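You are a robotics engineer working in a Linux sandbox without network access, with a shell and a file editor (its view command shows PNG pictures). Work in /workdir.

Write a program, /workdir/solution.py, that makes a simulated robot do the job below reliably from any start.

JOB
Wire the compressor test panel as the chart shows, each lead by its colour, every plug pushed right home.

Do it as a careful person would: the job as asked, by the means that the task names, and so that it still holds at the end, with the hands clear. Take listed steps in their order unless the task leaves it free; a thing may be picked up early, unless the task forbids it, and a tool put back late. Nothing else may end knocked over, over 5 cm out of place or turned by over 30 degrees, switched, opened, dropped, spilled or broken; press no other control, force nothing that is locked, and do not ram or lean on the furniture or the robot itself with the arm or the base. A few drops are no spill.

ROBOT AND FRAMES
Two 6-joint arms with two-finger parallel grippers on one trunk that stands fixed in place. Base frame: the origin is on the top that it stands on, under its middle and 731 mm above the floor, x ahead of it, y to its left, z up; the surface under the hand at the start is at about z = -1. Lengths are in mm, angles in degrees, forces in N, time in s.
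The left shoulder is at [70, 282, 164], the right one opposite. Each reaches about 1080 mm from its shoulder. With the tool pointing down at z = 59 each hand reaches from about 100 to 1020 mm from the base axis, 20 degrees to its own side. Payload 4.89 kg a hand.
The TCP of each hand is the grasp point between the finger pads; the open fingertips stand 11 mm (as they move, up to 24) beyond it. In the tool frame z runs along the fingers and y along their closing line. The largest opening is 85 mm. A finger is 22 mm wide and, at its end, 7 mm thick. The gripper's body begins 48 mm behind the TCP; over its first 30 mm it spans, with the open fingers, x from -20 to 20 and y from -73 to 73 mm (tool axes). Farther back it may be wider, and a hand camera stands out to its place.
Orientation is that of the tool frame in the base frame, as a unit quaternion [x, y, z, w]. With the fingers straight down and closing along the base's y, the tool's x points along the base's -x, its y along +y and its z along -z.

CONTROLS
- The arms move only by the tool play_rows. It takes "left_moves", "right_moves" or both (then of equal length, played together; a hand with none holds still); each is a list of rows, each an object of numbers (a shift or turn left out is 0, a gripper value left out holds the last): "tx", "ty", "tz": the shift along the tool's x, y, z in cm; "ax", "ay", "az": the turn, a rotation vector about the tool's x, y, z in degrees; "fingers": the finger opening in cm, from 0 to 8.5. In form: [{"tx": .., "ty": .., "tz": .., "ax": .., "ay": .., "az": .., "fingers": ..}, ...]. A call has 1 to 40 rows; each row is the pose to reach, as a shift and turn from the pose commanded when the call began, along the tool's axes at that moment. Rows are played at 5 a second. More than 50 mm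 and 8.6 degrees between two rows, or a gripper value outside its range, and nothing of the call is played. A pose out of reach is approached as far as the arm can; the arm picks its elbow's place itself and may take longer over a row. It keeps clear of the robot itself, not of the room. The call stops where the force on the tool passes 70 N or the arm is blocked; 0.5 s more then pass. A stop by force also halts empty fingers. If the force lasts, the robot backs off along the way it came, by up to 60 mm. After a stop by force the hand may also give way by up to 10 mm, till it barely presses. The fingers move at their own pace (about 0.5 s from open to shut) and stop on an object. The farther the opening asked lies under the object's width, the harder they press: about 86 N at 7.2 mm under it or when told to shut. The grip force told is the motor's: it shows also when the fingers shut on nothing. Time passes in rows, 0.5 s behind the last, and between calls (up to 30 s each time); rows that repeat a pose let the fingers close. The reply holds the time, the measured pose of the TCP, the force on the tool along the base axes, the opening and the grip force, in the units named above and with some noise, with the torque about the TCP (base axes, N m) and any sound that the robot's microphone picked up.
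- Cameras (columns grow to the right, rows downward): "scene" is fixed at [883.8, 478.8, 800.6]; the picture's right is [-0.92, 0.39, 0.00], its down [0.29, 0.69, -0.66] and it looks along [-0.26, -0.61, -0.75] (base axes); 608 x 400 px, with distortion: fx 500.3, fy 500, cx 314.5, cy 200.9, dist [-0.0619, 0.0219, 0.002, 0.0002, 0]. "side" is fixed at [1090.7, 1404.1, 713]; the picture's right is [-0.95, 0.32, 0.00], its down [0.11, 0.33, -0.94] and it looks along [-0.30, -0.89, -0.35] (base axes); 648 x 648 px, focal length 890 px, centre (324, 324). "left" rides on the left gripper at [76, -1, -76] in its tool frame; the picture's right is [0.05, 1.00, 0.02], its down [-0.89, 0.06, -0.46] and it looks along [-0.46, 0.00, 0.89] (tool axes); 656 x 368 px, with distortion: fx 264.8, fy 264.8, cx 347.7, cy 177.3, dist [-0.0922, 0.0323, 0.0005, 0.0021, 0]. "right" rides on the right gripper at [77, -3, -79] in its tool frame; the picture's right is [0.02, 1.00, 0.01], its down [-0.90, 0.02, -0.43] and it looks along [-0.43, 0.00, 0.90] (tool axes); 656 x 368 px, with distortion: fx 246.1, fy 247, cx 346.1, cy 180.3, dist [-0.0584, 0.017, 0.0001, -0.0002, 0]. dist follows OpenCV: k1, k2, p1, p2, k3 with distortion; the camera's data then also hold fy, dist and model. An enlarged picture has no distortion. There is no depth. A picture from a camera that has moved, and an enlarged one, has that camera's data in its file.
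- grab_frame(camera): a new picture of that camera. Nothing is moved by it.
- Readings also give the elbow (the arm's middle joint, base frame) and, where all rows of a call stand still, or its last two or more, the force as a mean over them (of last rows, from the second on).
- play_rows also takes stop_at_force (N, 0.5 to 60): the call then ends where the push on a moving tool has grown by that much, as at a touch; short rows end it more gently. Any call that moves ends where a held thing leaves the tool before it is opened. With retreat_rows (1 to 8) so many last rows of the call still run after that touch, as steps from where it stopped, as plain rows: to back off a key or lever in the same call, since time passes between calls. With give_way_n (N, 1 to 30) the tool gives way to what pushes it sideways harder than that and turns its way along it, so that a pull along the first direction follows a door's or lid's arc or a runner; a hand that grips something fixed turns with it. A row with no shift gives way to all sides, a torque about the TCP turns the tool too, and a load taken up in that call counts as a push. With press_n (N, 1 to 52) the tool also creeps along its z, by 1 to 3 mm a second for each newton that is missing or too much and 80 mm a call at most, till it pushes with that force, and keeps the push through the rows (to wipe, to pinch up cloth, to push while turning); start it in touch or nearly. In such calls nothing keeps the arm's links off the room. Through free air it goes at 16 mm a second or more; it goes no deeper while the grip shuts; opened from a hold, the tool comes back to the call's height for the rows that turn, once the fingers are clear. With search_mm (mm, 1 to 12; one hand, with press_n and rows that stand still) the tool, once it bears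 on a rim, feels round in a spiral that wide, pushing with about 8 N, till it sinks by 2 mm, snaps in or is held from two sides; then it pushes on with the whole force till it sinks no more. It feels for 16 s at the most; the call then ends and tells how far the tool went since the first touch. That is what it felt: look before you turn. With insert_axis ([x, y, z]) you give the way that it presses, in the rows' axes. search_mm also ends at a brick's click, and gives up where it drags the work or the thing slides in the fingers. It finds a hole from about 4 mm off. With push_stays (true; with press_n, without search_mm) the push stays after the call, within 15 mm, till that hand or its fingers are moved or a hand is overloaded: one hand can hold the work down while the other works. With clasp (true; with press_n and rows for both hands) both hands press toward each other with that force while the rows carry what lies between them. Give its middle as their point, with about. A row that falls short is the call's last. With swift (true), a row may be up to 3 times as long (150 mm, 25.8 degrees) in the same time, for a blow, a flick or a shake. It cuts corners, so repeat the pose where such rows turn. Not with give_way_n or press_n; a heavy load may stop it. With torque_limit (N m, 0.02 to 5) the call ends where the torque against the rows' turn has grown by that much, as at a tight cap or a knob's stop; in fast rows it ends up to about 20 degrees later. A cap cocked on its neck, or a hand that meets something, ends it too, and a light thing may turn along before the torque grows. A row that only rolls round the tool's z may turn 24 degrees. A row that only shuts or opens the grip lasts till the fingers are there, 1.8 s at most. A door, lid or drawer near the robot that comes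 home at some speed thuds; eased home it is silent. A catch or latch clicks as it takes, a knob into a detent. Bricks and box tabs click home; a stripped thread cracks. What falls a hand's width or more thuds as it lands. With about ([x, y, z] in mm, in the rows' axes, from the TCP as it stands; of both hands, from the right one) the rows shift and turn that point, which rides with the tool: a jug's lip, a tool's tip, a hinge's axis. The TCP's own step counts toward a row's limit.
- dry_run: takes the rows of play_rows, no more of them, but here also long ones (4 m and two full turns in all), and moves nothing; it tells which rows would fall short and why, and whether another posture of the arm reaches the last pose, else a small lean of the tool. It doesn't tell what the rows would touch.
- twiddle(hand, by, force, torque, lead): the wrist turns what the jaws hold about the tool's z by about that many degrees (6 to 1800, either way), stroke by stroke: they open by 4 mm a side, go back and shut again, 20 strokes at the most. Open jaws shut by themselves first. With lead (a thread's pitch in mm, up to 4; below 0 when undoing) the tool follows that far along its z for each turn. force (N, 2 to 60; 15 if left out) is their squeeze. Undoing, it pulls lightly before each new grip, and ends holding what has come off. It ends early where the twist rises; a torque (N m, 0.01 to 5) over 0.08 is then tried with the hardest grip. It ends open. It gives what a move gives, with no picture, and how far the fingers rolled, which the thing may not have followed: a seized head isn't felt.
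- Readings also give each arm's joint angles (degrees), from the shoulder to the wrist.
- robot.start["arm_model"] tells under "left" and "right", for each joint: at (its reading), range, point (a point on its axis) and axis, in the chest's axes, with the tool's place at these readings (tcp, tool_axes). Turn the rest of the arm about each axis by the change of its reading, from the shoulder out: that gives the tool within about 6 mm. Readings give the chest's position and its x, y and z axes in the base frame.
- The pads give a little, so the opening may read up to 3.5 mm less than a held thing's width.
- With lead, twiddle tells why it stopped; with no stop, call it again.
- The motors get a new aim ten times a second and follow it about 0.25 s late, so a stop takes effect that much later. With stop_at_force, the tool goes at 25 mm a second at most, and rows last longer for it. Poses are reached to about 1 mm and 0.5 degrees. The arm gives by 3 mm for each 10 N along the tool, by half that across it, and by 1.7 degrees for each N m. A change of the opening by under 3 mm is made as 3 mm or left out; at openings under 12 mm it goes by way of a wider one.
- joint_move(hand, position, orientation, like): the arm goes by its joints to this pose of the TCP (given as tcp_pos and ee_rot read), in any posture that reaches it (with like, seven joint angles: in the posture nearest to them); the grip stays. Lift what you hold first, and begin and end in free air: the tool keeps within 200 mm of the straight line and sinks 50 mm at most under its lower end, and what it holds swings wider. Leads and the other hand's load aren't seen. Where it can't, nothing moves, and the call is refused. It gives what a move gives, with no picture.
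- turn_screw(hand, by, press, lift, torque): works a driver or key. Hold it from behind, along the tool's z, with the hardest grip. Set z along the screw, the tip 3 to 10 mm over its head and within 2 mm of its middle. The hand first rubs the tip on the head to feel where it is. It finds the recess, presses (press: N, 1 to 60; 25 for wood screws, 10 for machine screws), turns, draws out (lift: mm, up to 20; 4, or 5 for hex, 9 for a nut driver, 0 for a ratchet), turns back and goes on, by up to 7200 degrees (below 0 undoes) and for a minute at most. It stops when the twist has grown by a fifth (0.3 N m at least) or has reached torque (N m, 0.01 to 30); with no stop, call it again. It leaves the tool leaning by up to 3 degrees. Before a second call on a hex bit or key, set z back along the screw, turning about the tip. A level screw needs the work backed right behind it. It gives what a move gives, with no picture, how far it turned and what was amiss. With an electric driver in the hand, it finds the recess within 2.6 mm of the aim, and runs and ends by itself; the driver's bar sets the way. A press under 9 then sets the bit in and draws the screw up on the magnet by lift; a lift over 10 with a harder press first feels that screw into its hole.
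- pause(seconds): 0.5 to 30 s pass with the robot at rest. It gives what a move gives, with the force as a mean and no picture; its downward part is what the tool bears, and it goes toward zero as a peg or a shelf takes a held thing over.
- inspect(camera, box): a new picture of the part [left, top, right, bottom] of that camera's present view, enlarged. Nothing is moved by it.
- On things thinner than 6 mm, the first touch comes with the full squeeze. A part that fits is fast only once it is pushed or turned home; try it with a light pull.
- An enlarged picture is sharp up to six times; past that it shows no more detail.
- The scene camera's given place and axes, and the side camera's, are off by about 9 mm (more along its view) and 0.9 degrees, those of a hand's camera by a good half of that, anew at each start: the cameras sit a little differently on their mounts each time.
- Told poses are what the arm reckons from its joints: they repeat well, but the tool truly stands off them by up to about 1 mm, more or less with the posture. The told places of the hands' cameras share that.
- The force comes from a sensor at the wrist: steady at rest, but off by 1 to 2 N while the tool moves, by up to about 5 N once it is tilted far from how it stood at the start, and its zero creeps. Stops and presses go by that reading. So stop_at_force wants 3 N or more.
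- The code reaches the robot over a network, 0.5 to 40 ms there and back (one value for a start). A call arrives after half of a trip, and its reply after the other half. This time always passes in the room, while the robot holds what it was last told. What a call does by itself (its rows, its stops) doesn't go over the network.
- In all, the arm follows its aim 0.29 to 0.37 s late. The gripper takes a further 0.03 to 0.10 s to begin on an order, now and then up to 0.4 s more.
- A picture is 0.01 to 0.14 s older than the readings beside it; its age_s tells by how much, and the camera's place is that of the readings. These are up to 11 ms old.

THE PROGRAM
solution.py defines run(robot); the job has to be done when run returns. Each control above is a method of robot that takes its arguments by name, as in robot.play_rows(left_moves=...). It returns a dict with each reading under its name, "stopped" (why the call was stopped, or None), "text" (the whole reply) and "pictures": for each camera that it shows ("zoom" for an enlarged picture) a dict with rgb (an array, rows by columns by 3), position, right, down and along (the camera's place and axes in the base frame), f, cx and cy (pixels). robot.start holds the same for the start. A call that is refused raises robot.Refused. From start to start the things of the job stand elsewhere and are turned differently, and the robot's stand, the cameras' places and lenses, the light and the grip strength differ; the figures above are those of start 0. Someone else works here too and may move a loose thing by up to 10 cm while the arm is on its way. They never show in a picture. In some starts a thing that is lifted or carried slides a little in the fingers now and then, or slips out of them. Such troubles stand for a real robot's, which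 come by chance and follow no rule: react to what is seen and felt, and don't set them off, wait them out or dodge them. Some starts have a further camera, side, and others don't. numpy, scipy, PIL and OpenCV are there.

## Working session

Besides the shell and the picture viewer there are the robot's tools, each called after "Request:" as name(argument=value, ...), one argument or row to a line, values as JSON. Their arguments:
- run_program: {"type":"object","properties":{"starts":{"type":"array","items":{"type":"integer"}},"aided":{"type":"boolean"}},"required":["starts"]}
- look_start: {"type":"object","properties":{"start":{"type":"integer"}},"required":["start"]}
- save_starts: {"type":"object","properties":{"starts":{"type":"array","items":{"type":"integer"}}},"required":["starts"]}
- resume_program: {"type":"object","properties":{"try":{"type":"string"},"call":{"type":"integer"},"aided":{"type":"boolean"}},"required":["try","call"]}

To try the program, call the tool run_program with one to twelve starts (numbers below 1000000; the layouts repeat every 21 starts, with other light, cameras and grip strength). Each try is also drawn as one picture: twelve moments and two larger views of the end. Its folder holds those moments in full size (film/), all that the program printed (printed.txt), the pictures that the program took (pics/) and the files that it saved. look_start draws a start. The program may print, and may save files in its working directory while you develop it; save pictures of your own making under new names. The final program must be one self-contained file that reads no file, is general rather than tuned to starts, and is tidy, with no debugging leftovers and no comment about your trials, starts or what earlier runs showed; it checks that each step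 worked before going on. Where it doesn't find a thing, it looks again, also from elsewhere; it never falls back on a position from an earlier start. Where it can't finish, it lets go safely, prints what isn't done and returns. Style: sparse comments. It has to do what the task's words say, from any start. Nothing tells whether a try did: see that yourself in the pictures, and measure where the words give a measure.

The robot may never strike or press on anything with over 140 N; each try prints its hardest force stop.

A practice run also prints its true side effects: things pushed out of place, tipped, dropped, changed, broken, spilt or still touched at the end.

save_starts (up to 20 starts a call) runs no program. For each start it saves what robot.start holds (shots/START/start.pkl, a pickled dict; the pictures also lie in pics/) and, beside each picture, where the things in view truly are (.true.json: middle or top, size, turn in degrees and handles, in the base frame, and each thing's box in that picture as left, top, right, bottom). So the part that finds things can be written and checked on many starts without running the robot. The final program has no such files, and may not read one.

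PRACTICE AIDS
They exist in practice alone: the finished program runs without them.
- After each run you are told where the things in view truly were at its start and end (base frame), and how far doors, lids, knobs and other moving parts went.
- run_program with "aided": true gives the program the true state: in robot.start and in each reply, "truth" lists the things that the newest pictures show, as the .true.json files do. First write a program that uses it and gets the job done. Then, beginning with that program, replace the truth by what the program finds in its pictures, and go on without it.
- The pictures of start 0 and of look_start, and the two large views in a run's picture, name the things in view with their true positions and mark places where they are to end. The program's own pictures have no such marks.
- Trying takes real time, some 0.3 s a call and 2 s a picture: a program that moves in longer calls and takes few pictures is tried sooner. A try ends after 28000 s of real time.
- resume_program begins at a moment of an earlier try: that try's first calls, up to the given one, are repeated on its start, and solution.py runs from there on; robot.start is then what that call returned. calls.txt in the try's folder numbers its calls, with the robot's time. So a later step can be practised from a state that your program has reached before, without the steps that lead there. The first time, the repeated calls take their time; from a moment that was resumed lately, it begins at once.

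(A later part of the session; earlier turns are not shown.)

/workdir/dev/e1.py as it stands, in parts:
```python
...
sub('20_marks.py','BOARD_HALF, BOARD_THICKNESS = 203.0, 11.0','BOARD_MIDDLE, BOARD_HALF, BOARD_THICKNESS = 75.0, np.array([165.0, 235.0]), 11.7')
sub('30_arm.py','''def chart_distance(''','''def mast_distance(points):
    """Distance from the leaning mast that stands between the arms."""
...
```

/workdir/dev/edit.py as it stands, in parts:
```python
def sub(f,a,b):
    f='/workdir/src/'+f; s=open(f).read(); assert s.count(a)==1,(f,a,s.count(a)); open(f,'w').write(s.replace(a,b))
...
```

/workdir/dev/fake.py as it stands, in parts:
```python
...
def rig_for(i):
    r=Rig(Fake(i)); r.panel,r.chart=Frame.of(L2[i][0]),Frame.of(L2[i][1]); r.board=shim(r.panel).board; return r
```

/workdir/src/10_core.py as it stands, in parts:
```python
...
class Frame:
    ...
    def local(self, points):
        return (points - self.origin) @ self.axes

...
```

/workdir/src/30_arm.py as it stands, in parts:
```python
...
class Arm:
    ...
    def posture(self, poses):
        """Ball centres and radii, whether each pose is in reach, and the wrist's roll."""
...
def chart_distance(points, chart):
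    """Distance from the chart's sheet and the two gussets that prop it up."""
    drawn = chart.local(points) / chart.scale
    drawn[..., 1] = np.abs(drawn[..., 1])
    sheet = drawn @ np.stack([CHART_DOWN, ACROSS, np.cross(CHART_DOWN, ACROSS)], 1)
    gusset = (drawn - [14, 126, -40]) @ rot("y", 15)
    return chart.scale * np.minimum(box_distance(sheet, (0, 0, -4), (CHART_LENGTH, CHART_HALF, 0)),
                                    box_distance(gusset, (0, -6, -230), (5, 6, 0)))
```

```bash
cd /workdir/dev && python - <<'EOF'
from edit import *
sub('30_arm.py',"[14, 126, -40]","[17, 126, -40]")
EOF
python - <<'EOF'
from fake import *
for k in (4,5,6,8,9,11,12,13,15,18):
    r=rig_for(k); b,rad,_,_=r.arms['right'].posture(r.aim['right'][None]); g=chart_distance(b[0],r.chart)-rad; i=g.argmin()
    print(k,i,g[i].round(1),r.chart.local(b[0,i]).round(),r.state['right_joint angles'][:2])
EOF
(python t_flow.py 4,5,6,8,9 & python t_flow.py 11,12,13,15,18 & wait)
```

```text
4 6 26.0 [ -92. -198.  -15.] [-0.7, -9.2]
5 49 2.4 [-18.  29. -12.] [4.9, 8.4]
6 49 -5.4 [-10.  54. -10.] [7.2, 6.7]
8 49 18.4 [-35.  59. -14.] [8.4, 3.8]
9 44 15.1 [ -32. -206.  -10.] [1.7, 0.4]
11 3 18.2 [ -85. -124. -101.] [-10.0, -18.0]
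12 3 30.4 [ -68. -198.  -95.] [1.6, -39.0]
13 3 -0.0 [ -61. -154.  -98.] [0.0, -28.6]
15 3 17.6 [ -57. -190.  -94.] [0.0, -28.7]
18 49 5.6 [-20.  68. -14.] [20.7, 12.3]
4 cpu 42 sim 365 whi/l>460 blu/l>360 red/lR red/lT2A bla/lC bla/lT1 yel/lS yel/lHERM blu/lT2B blu/rCOM whi/lFAN whi/rM
11 cpu 47 sim 364 whi/l>360 blu/l>460 red/rT2A red/lR bla/lC bla/lT1 yel/lS yel/rHERM blu/lT2B blu/rCOM whi/rFAN whi/rM
  attempts 462
5 cpu 48 sim 388 whi/l>280 blu/l>-280 red/lR red/rT2A bla/lC bla/rT1 yel/lS yel/rHERM blu/lT2B blu/rCOM whi/rFAN whi/rM
  attempts 113
12 cpu 52 sim 361 whi/l>460 blu/l>360 red/lR red/lT2A bla/lC bla/lT1 yel/lS yel/lHERM blu/lT2B blu/lCOM whi/lFAN whi/lM
  attempts 104
6 cpu 39 sim 369 whi/l>270 blu/l>-290 red/lR red/rT2A bla/lC bla/rT1 yel/lS yel/rHERM blu/lT2B blu/rCOM whi/rFAN whi/rM
13 cpu 43 sim 358 whi/l>460 blu/l>350 red/lT2A red/lR bla/lC bla/lT1 yel/lS yel/lHERM blu/lT2B blu/lCOM whi/lFAN whi/lM
8 cpu 43 sim 361 bla/l>-290 yel/l>250 whi/rM whi/rFAN blu/rCOM blu/rT2B yel/rHERM yel/rS red/rT2A red/rR bla/lT1 bla/rC
15 cpu 42 sim 359 whi/l>460 blu/l>360 red/lR red/lT2A bla/lC bla/lT1 yel/lS yel/lHERM blu/lT2B blu/lCOM whi/lFAN whi/lM
9 cpu 41 sim 363 whi/l>280 blu/l>460 red/lR red/lT2A bla/lC bla/lT1 yel/lS yel/lHERM blu/lT2B blu/rCOM whi/rFAN whi/rM
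18 cpu 44 sim 373 bla/l>-290 yel/l>-310 !['wire', 'back_panel', 'travel'][  19 -500   73  500   40] !['wire', 'insert', 'move'][  23 -500   72  500   29] !['wire', 'release'][  21 -500   73  500   29] whi/rM whi/rFAN blu/rCOM blu/rT2B yel/lHERM yel/rS red/lT2A red/lR bla/lT1 bla/lC
```

```bash
cd /workdir && cp -r src tmp/src_back9 && cat build.sh && ./build.sh final && wc solution.py && grep -n "log(\|dump(" solution.py | head; awk 'length>120' solution.py | head; python -m pyflakes solution.py 2>&1 | head
```

```text
#!/bin/bash
# build.sh dev [extra files] | final
cd /workdir
if [ "$1" = final ]; then cat src/[1-9]*.py | grep -v '#D$' > solution.py
else shift; cat src/[1-9]*.py src/05_debug.txt "$@" > solution.py; fi
python -c "import ast;ast.parse(open('solution.py').read())" && wc -l solution.py
2081 solution.py
  2081  13320 107212 solution.py
254:        log = np.log(rgb + 12)
766:    fine = blur(cv2.transform(np.log(rgb + 30), OPPONENT), sigma)
827:        body, ground = (np.log(self.picture.sample(points)[0] + 30) @ OPPONENT.T for points in
964:        return np.log(rgb + 30) @ OPPONENT.T * [0.4, 1, 1]
1091:        tints = np.array([OPPONENT @ np.log(ink + 0.01) for ink in inks if ink is not None])
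python3.13: No module named pyflakes
```

```bash
cd /workdir && sed -n 1,520p solution.py
```

```text
"""Wire the compressor test panel as its chart shows.

One hand backs the loose panel from behind while the other pushes each plug home.
Lengths are in mm and angles in degrees. Drawings of the panel and the plugs
are in their own units; the scale is measured.
"""
import itertools
from collections import Counter, namedtuple

import cv2
import numpy as np
from scipy.optimize import least_squares
from scipy.spatial.transform import Rotation

HANDS = ("left", "right")
OTHER = {"left": "right", "right": "left"}
SIDE = {"left": 1, "right": -1}
COLOURS = ("black", "red", "yellow", "blue", "white")
UP = np.array([0.0, 0.0, 1.0])
DOWN = np.diag([-1.0, 1.0, -1.0])
FINGERTIP = 24.0


class Failed(Exception):
    pass


# ---------------------------------------------------------------- geometry

def rot(axis, angle):
    return Rotation.from_euler(axis, angle, degrees=True).as_matrix()


def turn(vector):
    matrices = Rotation.from_rotvec(np.reshape(vector, (-1, 3)), degrees=True).as_matrix()
    return matrices.reshape(*np.shape(vector), 3)


def rotvec(matrix):
    return Rotation.from_matrix(matrix).as_rotvec(degrees=True)


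def norm(v):
    return np.linalg.norm(v, axis=-1)


def unit(v):
    return v / np.maximum(norm(v), 1e-9)[..., None]


def wrap(angle):
    return (angle + 180) % 360 - 180


def blur(image, sigma):
    return cv2.GaussianBlur(image, (0, 0), sigma)


class Frame:
    """Place, heading and scale of a thing that stands level."""

    def __init__(self, origin, yaw, scale=1.0):
        self.origin = np.array(origin, float)
        self.yaw, self.scale = float(yaw), float(scale)
        c, s = np.cos(np.radians(yaw)), np.sin(np.radians(yaw))
        self.axes = np.array([[c, -s, 0], [s, c, 0], [0, 0, 1]])

    def at(self, mm):
        return self.origin + np.asarray(mm, float) @ self.axes.T

    def drawn(self, units):
        return self.at(np.asarray(units, float) * self.scale)

    def local(self, points):
        return (points - self.origin) @ self.axes

    def vector(self):
        return np.r_[self.origin, self.yaw, self.scale]

    @staticmethod
    def of(vector):
        return Frame(vector[:3], vector[3], vector[4])


class Picture:
    """A picture and its camera; fix is the mount's error, refined in place."""

    def __init__(self, data, camera, fix):
        self.camera, self.fix = camera, fix
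        self.rgb = np.asarray(data["rgb"]).astype(np.float32)
        self.told_eye = np.array(data["position"], float)
        axes = np.stack([data["right"], data["down"], data["along"]], 1)
        self.told_axes = Rotation.from_matrix(axes).as_matrix()
        self.focal = np.array([data["f"], data.get("fy", data["f"])])
        self.centre = np.array([data["cx"], data["cy"]])
        self.dist = data.get("dist")
        self.size = np.array(self.rgb.shape[1::-1])
        self.usable = np.ones(self.rgb.shape[:2], np.uint8)

    def pose(self, fix=None):
        fix = self.fix if fix is None else fix
        return (self.told_eye + self.told_axes @ fix[:3],
                self.told_axes @ cv2.Rodrigues(np.radians(fix[3:]))[0])

    def lens(self, q):
        depth = np.maximum(q[..., 2], 1.0)
        x, y = q[..., 0] / depth, q[..., 1] / depth
        if self.dist is not None:
            k1, k2, p1, p2 = (float(k) for k in self.dist[:4])
            x, y = np.clip(x, -3, 3), np.clip(y, -3, 3)
            r = x * x + y * y
            gain = 1 + k1 * r + k2 * r * r
            x, y = (x * gain + 2 * p1 * x * y + p2 * (r + 2 * x * x),
                    y * gain + 2 * p2 * x * y + p1 * (r + 2 * y * y))
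        return np.stack([x, y], -1) * self.focal + self.centre

    def project(self, points, fix=None):
        eye, axes = self.pose(fix)
        return self.lens((points - eye) @ axes)

    def sample(self, points, image=None):
        """Values at a grid of points, and where they are in view."""
        where = self.project(points).astype(np.float32)
        values = cv2.remap(self.rgb if image is None else image, where, None,
                           cv2.INTER_LINEAR, borderMode=cv2.BORDER_REPLICATE)
        return values, cv2.remap(self.usable, where, None, cv2.INTER_NEAREST) > 0


def grid(centre, across, down, columns, rows):
    u = np.arange(columns) - (columns - 1) / 2
    v = np.arange(rows) - (rows - 1) / 2
    return centre + u[None, :, None] * across + v[:, None, None] * down


# ------------------------------------------------- the panel and the chart
# Panel frame: origin amid the sockets, x out of their face, y along the row.
# Chart frame: origin amid its top edge, x toward the reader.

TERMINALS = ("C", "R", "S", "T1", "T2A", "T2B", "HERM", "COM", "FAN", "M")
BLOCKS = ("COMPRESSOR", "CONTACTOR", "CAPACITOR", "FAN")
SOCKET_Y = np.array([-150, -122, -94, -50, -22, 6, 50, 78, 106, 150.0])
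BLOCK_Y = np.array([-122, -22, 78, 150.0])
BLOCK_HALF, BLOCK_DEPTH = (43, 43, 43, 15), (41, 41, 61, 41)
PANEL_TOP, PANEL_FOOT = 25.8, -34.0
BOARD_MIDDLE, BOARD_HALF, BOARD_THICKNESS = 75.0, np.array([165.0, 235.0]), 11.7
CHART_DOWN = rot("y", -30) @ -UP
CHART_HALF, CHART_LENGTH, CHART_PITCH = 210.0, 306.0, 1.182
ACROSS, OUT = np.array([0.0, 1.0, 0.0]), np.array([1.0, 0.0, 0.0])
LETTER_WIDTHS = {"I": 28, "F": 61, "L": 61, "T": 61, "E": 67, "P": 67, "S": 67,
                 "G": 78, "O": 78, "M": 83, "W": 94, "1": 56, "2": 56}


def lettering(text):
    cells = []
    for letter in text:
        sheet = np.zeros((160, 160), np.uint8)
        cv2.putText(sheet, letter, (20, 120), cv2.FONT_HERSHEY_SIMPLEX, 2.7, 255, 12,
                    cv2.LINE_AA)
        x, y, w, h = cv2.boundingRect(sheet)
        gap = 1 if letter in "ATW" else 5
        size = (LETTER_WIDTHS.get(letter, 72) - 2 * gap, 70)
        glyph = cv2.resize(sheet[y:y + h, x:x + w], size, interpolation=cv2.INTER_AREA)
        cells.append(np.pad(glyph, ((0, 0), (gap, gap))))
    return np.hstack(cells).astype(np.float32) / 255


def socket_ring():
    r = np.hypot(*np.mgrid[-45:46, -45:46]) / 10
    return np.exp(-((r - 3.1) / 0.3) ** 2).astype(np.float32)


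def detail(image, sigma):
    """Fine structure of a grey image, with its contrast evened out."""
    image = blur(image, sigma)
    band = image - blur(image, 2.5 * sigma)
    return band / np.sqrt(blur(band * band, 5 * sigma) + 4.0)


class Mark:
    """Something printed on a flat face."""

    def __init__(self, ink, centre, down, width, height, step=None):
        self.ink, self.centre, self.down = ink, np.array(centre, float), down
        self.size = np.array([width, height])
        self.step = step or height / 24
        self.shape = np.ceil(self.size / self.step).astype(int) + 6
        self.template = detail(self.paint(self.centre, self.step, self.shape), 1.2)

    def paint(self, centre, step, shape):
        zoom = self.size / step / self.ink.shape[::-1]
        offset = np.array([ACROSS, self.down]) @ (self.centre - centre) / step
        shift = offset + (np.array(shape) - 1) / 2 - zoom * (np.array(self.ink.shape[::-1]) - 1) / 2
        return 150 * cv2.warpAffine(blur(self.ink, 0.4 / zoom[1]),
                                    np.c_[np.diag(zoom), shift], tuple(shape))

    def find(self, picture, frame, reach):
        """Pixel of the mark within reach of where the frame puts it, or None."""
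        centre, step = frame.drawn(self.centre), self.step * frame.scale
        across, down = frame.axes @ ACROSS, frame.axes @ self.down
        sight = picture.pose()[0] - centre
        facing = unit(sight) @ np.cross(down, across)
        pixel = picture.project(centre)
        if (facing < 0.35 or norm(sight) / picture.focal[0] > 3.5 * step
                or np.any(np.abs(pixel - picture.size / 2) > picture.size * 0.6)):
            return None
        slack = int(reach / step) + 2
        patch, seen = picture.sample(
            grid(centre, across * step, down * step, *(self.shape + 2 * slack)))
        match = cv2.matchTemplate(detail(patch.min(2), 1.2) * seen, self.template,
                                  cv2.TM_CCOEFF_NORMED)
        _, best, _, (u, v) = cv2.minMaxLoc(match)
        if (best < 0.55 or min(u, v) == 0 or max(u, v) == 2 * slack
                or not seen[v:v + self.shape[1], u:u + self.shape[0]].all()):
            return None
        du, dv = ((a - c) / (2 * (a + c - 2 * b) - 1e-9)
                  for a, b, c in (match[v, u - 1:u + 2], match[v - 1:v + 2, u]))
        return picture.project(centre + step * (across * (u + du - slack) + down * (v + dv - slack)))


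def panel_labels():
    names = zip(BLOCKS, BLOCK_Y - 0.2, itertools.repeat(-24.1),
                (69, 69, 69.3, 20.8), (7.8, 9.1, 9.7, 10.1))
    terminals = zip(TERMINALS, (-147.9, -121.9, -96.2, -48.5, -22.1, 3.8, 52, 77.8, 103.7, 149.8),
                    itertools.repeat(-11.1),
                    (10.4, 10.2, 9.3, 13.7, 21.7, 21.6, 20.7, 21.6, 21.4, 9.5),
                    (10.6, 10.8, 10.4, 10.8, 9.2, 9.1, 5.8, 7.6, 8.7, 10.9))
    return [Mark(lettering(text) * (1 if y < -80 else -1), (x, y, PANEL_TOP), OUT, w, h)
            for text, y, x, w, h in (*names, *terminals)]


def chart_labels():
    title = zip(("TEST", "PANEL", "WIRING"), (-150.6, -45.5, 80.1), itertools.repeat(21.1),
                (84.6, 108.4, 121.8), itertools.repeat(23.3))
    names = zip(BLOCKS, BLOCK_Y * CHART_PITCH, itertools.repeat(62.2),
                (93.5, 93, 92.5, 28.5), (9.5, 10.9, 11.8, 9.9))
    terminals = zip(TERMINALS, SOCKET_Y * CHART_PITCH, itertools.repeat(91.7),
                    (19.9, 19.5, 17.4, 25.6, 30, 28.9, 29, 29.3, 28.7, 21.4),
                    (18.2, 18.5, 18, 18.3, 11.3, 11, 7.2, 9.3, 10.2, 18.4))
    return [Mark(-lettering(text), ACROSS * y + CHART_DOWN * v, CHART_DOWN, w, h, 0.8)
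            for text, y, v, w, h in (*title, *names, *terminals)]


PANEL_LABELS, CHART_LABELS = panel_labels(), chart_labels()
SOCKETS = [Mark(socket_ring(), (0, y, 0), -UP, 9.1, 9.1, 0.16) for y in SOCKET_Y]


def find_board(pictures):
    """Rough frame of the panel, from the green board in front of it."""
    step, cells = 6.0, 200
    total, weight = np.zeros((2, cells, cells), np.float32)
    middle = np.array([500.0, 0.0, 8.0])
    for picture in pictures:
        rgb, seen = picture.sample(grid(middle, ACROSS * step, OUT * step, cells, cells))
        log = np.log(rgb + 12)
        green = log[..., 1] - 0.65 * log[..., 0] - 0.35 * log[..., 2]
        if seen.any():
            total += np.clip(green - np.median(green[seen]), 0, 0.2) * seen * 5
            weight += seen
    green = total / np.maximum(weight, 1)
    best = (0.0, None)
    for yaw in range(-60, 76, 3):
        spin = cv2.getRotationMatrix2D(((cells - 1) / 2,) * 2, -yaw, 1)
        level = cv2.warpAffine(green, spin, (cells, cells))
        inner, outer = (cv2.boxFilter(level, -1, size, normalize=False) for size in ((77, 39), (93, 55)))
        _, score, _, (u, v) = cv2.minMaxLoc((2 * inner - outer) / (77 * 39))
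        if score > best[0]:
            offset = (np.array([v, u]) - (cells - 1) / 2) * step
            best = (score, Frame(Frame(middle, yaw).at([offset[0] - 125, offset[1], 40]), yaw, 1.17))
    return best[1] if best[0] > 0.2 else None


def sweep(picture, marks, guesses, step, reach):
    """The guess under which the marks match best, shifted to that match."""
    down = marks[0].down
    flat = np.array([[ACROSS @ m.centre, down @ m.centre] for m in marks])
    half = np.array([m.size / 2 for m in marks])
    low, high = (flat - half).min(0), (flat + half).max(0)
    centre = marks[0].centre + ((low + high) / 2 - flat[0]) @ np.array([ACROSS, down])
    shape = ((high - low) / step).astype(int) + 4
    template = detail(sum(m.paint(centre, step, shape) for m in marks), 1.0)
    slack = (np.array(reach) / step).astype(int)
    grey = picture.rgb.mean(2)
    best = (-1.0, None)
    for frame in guesses:
        axes = np.array([ACROSS, down]) @ frame.axes.T * step * frame.scale
        patch, seen = picture.sample(grid(frame.drawn(centre), *axes, *(shape + 2 * slack)), grey)
        match = cv2.matchTemplate(detail(patch, 1.0) * seen, template, cv2.TM_CCORR)
        _, score, _, where = cv2.minMaxLoc(match / np.sum(template ** 2))
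        if score > best[0]:
            best = (score, Frame(frame.origin + (where - slack) @ axes, frame.yaw, frame.scale))
    return best


def sightings(picture, marks, frame, reach):
    found = [(m.centre, m.find(picture, frame, reach)) for m in marks]
    found = [pair for pair in found if pair[1] is not None]
    return (picture, np.reshape([p for p, _ in found], (-1, 3)),
            np.reshape([q for _, q in found], (-1, 2)))


def misses(sighting, frame, fix=None):
    """How far, in mm, the marks were seen from where the frame puts them."""
    picture, marks, pixels = sighting
    points = frame.drawn(marks)
    size = norm(points - picture.told_eye)[:, None] / picture.focal[0]
    return ((picture.project(points, fix) - pixels) * size).ravel()


def fit_frame(pictures, marks, frame, doubt, reaches):
    """Frame refined from the marks, and the number of them that agree with it."""
    prior, agreeing = frame.vector(), 0
    for reach in reaches:
        seen = [sightings(picture, marks, frame, reach) for picture in pictures]

        def residuals(v):
            return np.concatenate([misses(s, Frame.of(v)) / 0.4 for s in seen] + [(v - prior) / doubt])

        fit = least_squares(residuals, frame.vector(), loss="soft_l1", x_scale=[1, 1, 1, 0.5, 0.01])
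        frame = Frame.of(fit.x)
        agreeing = int(np.sum(norm(fit.fun[:-5].reshape(-1, 2)) < 4))
    return frame, agreeing


# ------------------------------------------------------------ arm geometry
# A pose is (x, y, z, yaw, lean about base x, lean about base y).

FINGER_BALLS = np.array([(0, side * y, z, radius) for side in (-1, 1) for y, z, radius in
                         ((7, 12, 15), (9, -8, 16), (20, -30, 21), (43, -62, 24), (12, -70, 30))], float)
HAND_BALLS = np.array([(85, 0, -103, 25), (52, 0, -118, 15), (-42, 0, -103, 26), (0, 0, -120, 43),
                       (0, 0, -155, 43), (0, 0, -190, 43), (0, 0, -228, 45), (0, 0, -262, 45),
                       *FINGER_BALLS])


def tool_axes(poses):
    zero = np.zeros_like(poses[..., 0])
    lean = turn(np.stack([poses[..., 4], poses[..., 5], zero], -1))
    return lean @ turn(np.stack([zero, zero, poses[..., 3]], -1)) @ DOWN


def pose_of(position, axes):
    pivot = np.cross(-UP, axes[..., 2])
    lean = unit(pivot) * np.degrees(np.arctan2(norm(pivot), -axes[..., 2, 2]))[..., None]
    spin = turn(-lean) @ axes @ DOWN
    yaw = np.degrees(np.arctan2(spin[..., 1, :1], spin[..., 0, :1]))
    return np.concatenate([position, yaw, lean[..., :2]], -1)


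class Arm:
    """Where the links are for given tool poses, elbow up and wrist forward."""

    def __init__(self, hand, start):
        model = start["arm_model"][hand]
        points = np.array(model["point"], float)
        self.side = SIDE[hand]
        inward = -self.side * np.array(model["axis"][1])
        offsets = (points - points[0]) @ inward
        flat = points - offsets[:, None] * inward
        self.base = points[0] + start["chest position"]
        self.shoulder_in, self.forearm_in, self.wrist_in = offsets[[1, 3, 5]]
        self.upper, self.fore = norm(flat[3] - flat[1]), norm(flat[4] - flat[3])
        self.link, self.tool = np.abs(np.array(model["axis"][5:7]) @ (model["tcp"] - points[5]))

    def posture(self, poses):
        """Ball centres and radii, whether each pose is in reach, and the wrist's roll."""
        axes = tool_axes(poses)
        pointing = axes[:, :, 2]
        wrist = poses[:, :3] - self.tool * pointing
        out = wrist - self.base
        radius = np.maximum(norm(out[:, :2]), self.wrist_in + 1)
        heading = np.arctan2(out[:, 1], out[:, 0]) + self.side * np.arcsin(self.wrist_in / radius)
        ahead = np.stack([np.cos(heading), np.sin(heading), 0 * heading], 1)
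        leftward = np.cross(UP, ahead)
        inward = -self.side * leftward
        hinge = np.cross(pointing, leftward)
        second = wrist - self.link * unit(hinge)
        first = second - (self.wrist_in - self.forearm_in) * inward
        run, rise = np.sum((first - self.base) * ahead, 1), first[:, 2] - self.base[2]
        span = np.hypot(run, rise)
        bend = (self.upper ** 2 + span ** 2 - self.fore ** 2) / (2 * self.upper * span)
        raised = np.arctan2(rise, run) + np.arccos(np.clip(bend, -1, 1))
        upper = self.upper * (np.cos(raised)[:, None] * ahead + np.sin(raised)[:, None] * UP)
        shoulder = self.base + self.shoulder_in * inward
        elbow = self.base + upper + self.forearm_in * inward
        top, cap = shoulder + upper, 20 * inward
        collar, cuff = 80 * unit(upper), 80 * unit(first - elbow)
        links = [(self.base + 0 * cap, shoulder + cap, 4, 64, 64), (shoulder, shoulder + collar, 3, 62, 63),
                 (shoulder + 1.5 * collar, top - 1.5 * collar, 8, 47, 47), (top - collar, top, 3, 63, 63),
                 (elbow, top + cap, 4, 66, 66), (elbow + cuff / 2, elbow + cuff, 2, 62, 60),
                 (elbow + 1.5 * cuff - cap / 2, first + cuff / 6 - cap / 4, 9, 60, 63), (first, second, 5, 44, 44),
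                 (second - 20 * unit(hinge), wrist, 5, 44, 44), (wrist - 20 * pointing, wrist, 1, 45, 45)]
        # The housings at the upper arm's ends are square.
        front, half = 49 * np.cross(leftward, unit(upper)), 49 * inward
        low, high = shoulder + 1.15 * collar + front, top - 1.15 * collar + front
        links += [(low - half, low + half, 6, 15, 15), (low - half - collar / 2, low + half - collar / 2, 5, 17, 17),
                  (high - half, high + half, 5, 20, 20), (high - half + collar / 4, top + front - half, 4, 21, 21)]
        balls = [a[:, None] + np.linspace(0, 1, n)[:, None] * (b - a)[:, None] for a, b, n, *_ in links]
        balls.append(poses[:, None, :3] + np.einsum("nij,kj->nki", axes, HAND_BALLS[:, :3]))
        radii = np.concatenate([np.linspace(a, b, n) for *_, n, a, b in links] + [HAND_BALLS[:, 3]])
        sideways = axes[:, :, 1]
        roll = np.degrees(np.arctan2(-np.sum(sideways * hinge, 1), np.sum(sideways * leftward, 1)))
        reachable = ((span > 170) & (span < self.upper + self.fore - 16) & (norm(hinge) > 0.5)
                     & (radius > self.wrist_in + 90) & (raised < np.radians(140)))
        return np.concatenate(balls, 1), radii, reachable, roll


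def finger_outline(opening):
    """Points on the fingers and their links, in the tool's frame."""
    heights, points = (0, 6, 12, 40, 47, 84, 97), []
    halves = np.r_[opening / 2 + np.array([7, 7, 14, 14, 30.5]), opening / 7 + np.array([61, 62])]
    for height in np.linspace(0, 97, 21):
        half = np.interp(height, heights, halves)
        for y in np.linspace(-half, half, 5):
            x = 11 if height < 40 else 17.5 if height > 62 and abs(y) < 26 else 13.5
            points += [(x, y, FINGERTIP - height), (-x, y, FINGERTIP - height)]
    return np.array(points)


def finger_soles(opening):
    """Points on the sides of the fingers that meet things on the way down, tips first."""
    profile = ((0.5, 0), (2.7, 0), (4.9, 0), (7, 0), (9.5, 8), (12, 10), (14, 12),
               (4, 25), (14, 25), (4, 40), (14, 40), (21, 44), (29, 47))
    return np.array([(x, side * (opening / 2 + y), FINGERTIP - height) for y, height in profile
                     for x in np.linspace(-11, 11, 7) for side in (-1, 1)])


def box_distance(points, low, high):
    return norm(np.maximum(np.maximum(np.subtract(low, points), points - np.array(high)), 0))


def panel_distance(points, panel):
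    drawn = panel.local(points) / panel.scale
    return panel.scale * np.min([box_distance(drawn, (-depth, y - half, -60), (0, y + half, PANEL_TOP))
                                 for y, half, depth in zip(BLOCK_Y, BLOCK_HALF, BLOCK_DEPTH)], 0)


def bin_distance(points, board):
    """Distance from the ground to the right of the board, where a bin stands."""
    return box_distance(board.local(points), (-225, -620, -20), (-50, -350, 110))


def mast_distance(points):
    """Distance from the leaning mast that stands between the arms."""
    return np.min([box_distance((points - [3, 0, 80]) @ rot("y", -13), (-40, -18, -80), (16, 18, 550)),
                   box_distance(points, (-100, -70, 0), (45, 70, 85)),
                   box_distance(points, (-150, 0, 100), (-55, 130, 260))], 0)


def chart_distance(points, chart):
    """Distance from the chart's sheet and the two gussets that prop it up."""
    drawn = chart.local(points) / chart.scale
    drawn[..., 1] = np.abs(drawn[..., 1])
    sheet = drawn @ np.stack([CHART_DOWN, ACROSS, np.cross(CHART_DOWN, ACROSS)], 1)
    gusset = (drawn - [17, 126, -40]) @ rot("y", 15)
    return chart.scale * np.minimum(box_distance(sheet, (0, 0, -4), (CHART_LENGTH, CHART_HALF, 0)),
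                                    box_distance(gusset, (0, -6, -230), (5, 6, 0)))


# ----------------------------------------------------------------- motion

def stepped(start, waypoints, stride=45.0, spin=7.5):
    """Poses, or pairs of them, from start through the waypoints, no more than a row apart."""
    poses = []
    for a, b in zip([start, *waypoints], waypoints):
        size = max(norm((b - a)[..., :3]).max() / stride, norm((b - a)[..., 3:]).max() / spin)
        for count in itertools.count(max(1, int(np.ceil(size)))):
            leg = np.linspace(a, b, count + 1)
            axes = tool_axes(leg)
            if np.sum(axes[1:] * axes[:-1], (-1, -2)).min() > 1 + 2 * np.cos(np.radians(8.3)):
                break
        poses.append(leg[1:])
    return np.concatenate(poses)


def padded(poses, total):
    return np.asarray(poses)[np.minimum(np.arange(total), len(poses) - 1)]


def steadied(start, rows):
    """The rows averaged over one swing of a hanging lead, so that it doesn't begin to swing."""
    weights = (0.7, 1, 1, 1, 1, 0.7)
    rows = padded([start] * 5 + list(rows), len(rows) + 10)
    return np.array([np.average(rows[k:k + 6], 0, weights) for k in range(len(rows) - 5)])


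def crowding(gap, least):
    return np.where(gap > least, np.maximum(40 - gap, 0) ** 2 / 10 + np.maximum(14 - gap, 0) ** 2, np.inf)


class Rig:
    """The robot, its cameras and the things that its arms must keep off."""

    def __init__(self, robot):
        self.robot, self.state = robot, robot.start
        self.arms = {hand: Arm(hand, robot.start) for hand in HANDS}
        self.fix = {camera: np.zeros(6) for camera in robot.start["pictures"]}
        self.first = {camera: Picture(data, camera, self.fix[camera])
                      for camera, data in robot.start["pictures"].items()}
        self.fixed_cameras = [camera for camera in self.first if camera not in HANDS]
        self.aim = {hand: self.measured(hand) for hand in HANDS}
        self.mount = {}
        for hand in HANDS:
            axes, picture = tool_axes(self.aim[hand]), self.first[hand]
            self.mount[hand] = ((picture.told_eye - self.aim[hand][:3]) @ axes, axes.T @ picture.told_axes)
        self.panel = self.chart = self.board = None
        self.sounds, self.cramped = [], False

    def unwound(self, hand, poses):
        """The poses with their yaw counted the way the wrist can turn."""
        result = np.array(poses, float).reshape(-1, 6)
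        roll = self.arms[hand].posture(result)[3]
        result[:, 3] = roll + wrap(result[:, 3] - roll)
        return result.reshape(np.shape(poses))

    def measured(self, hand):
        axes = Rotation.from_quat(self.state[hand + "_ee_rot"]).as_matrix()
        return self.unwound(hand, pose_of(self.state[hand + "_tcp_pos"], axes))

    def force(self, hand):
        return np.array(self.state[hand + "_ft_force"], float)
```

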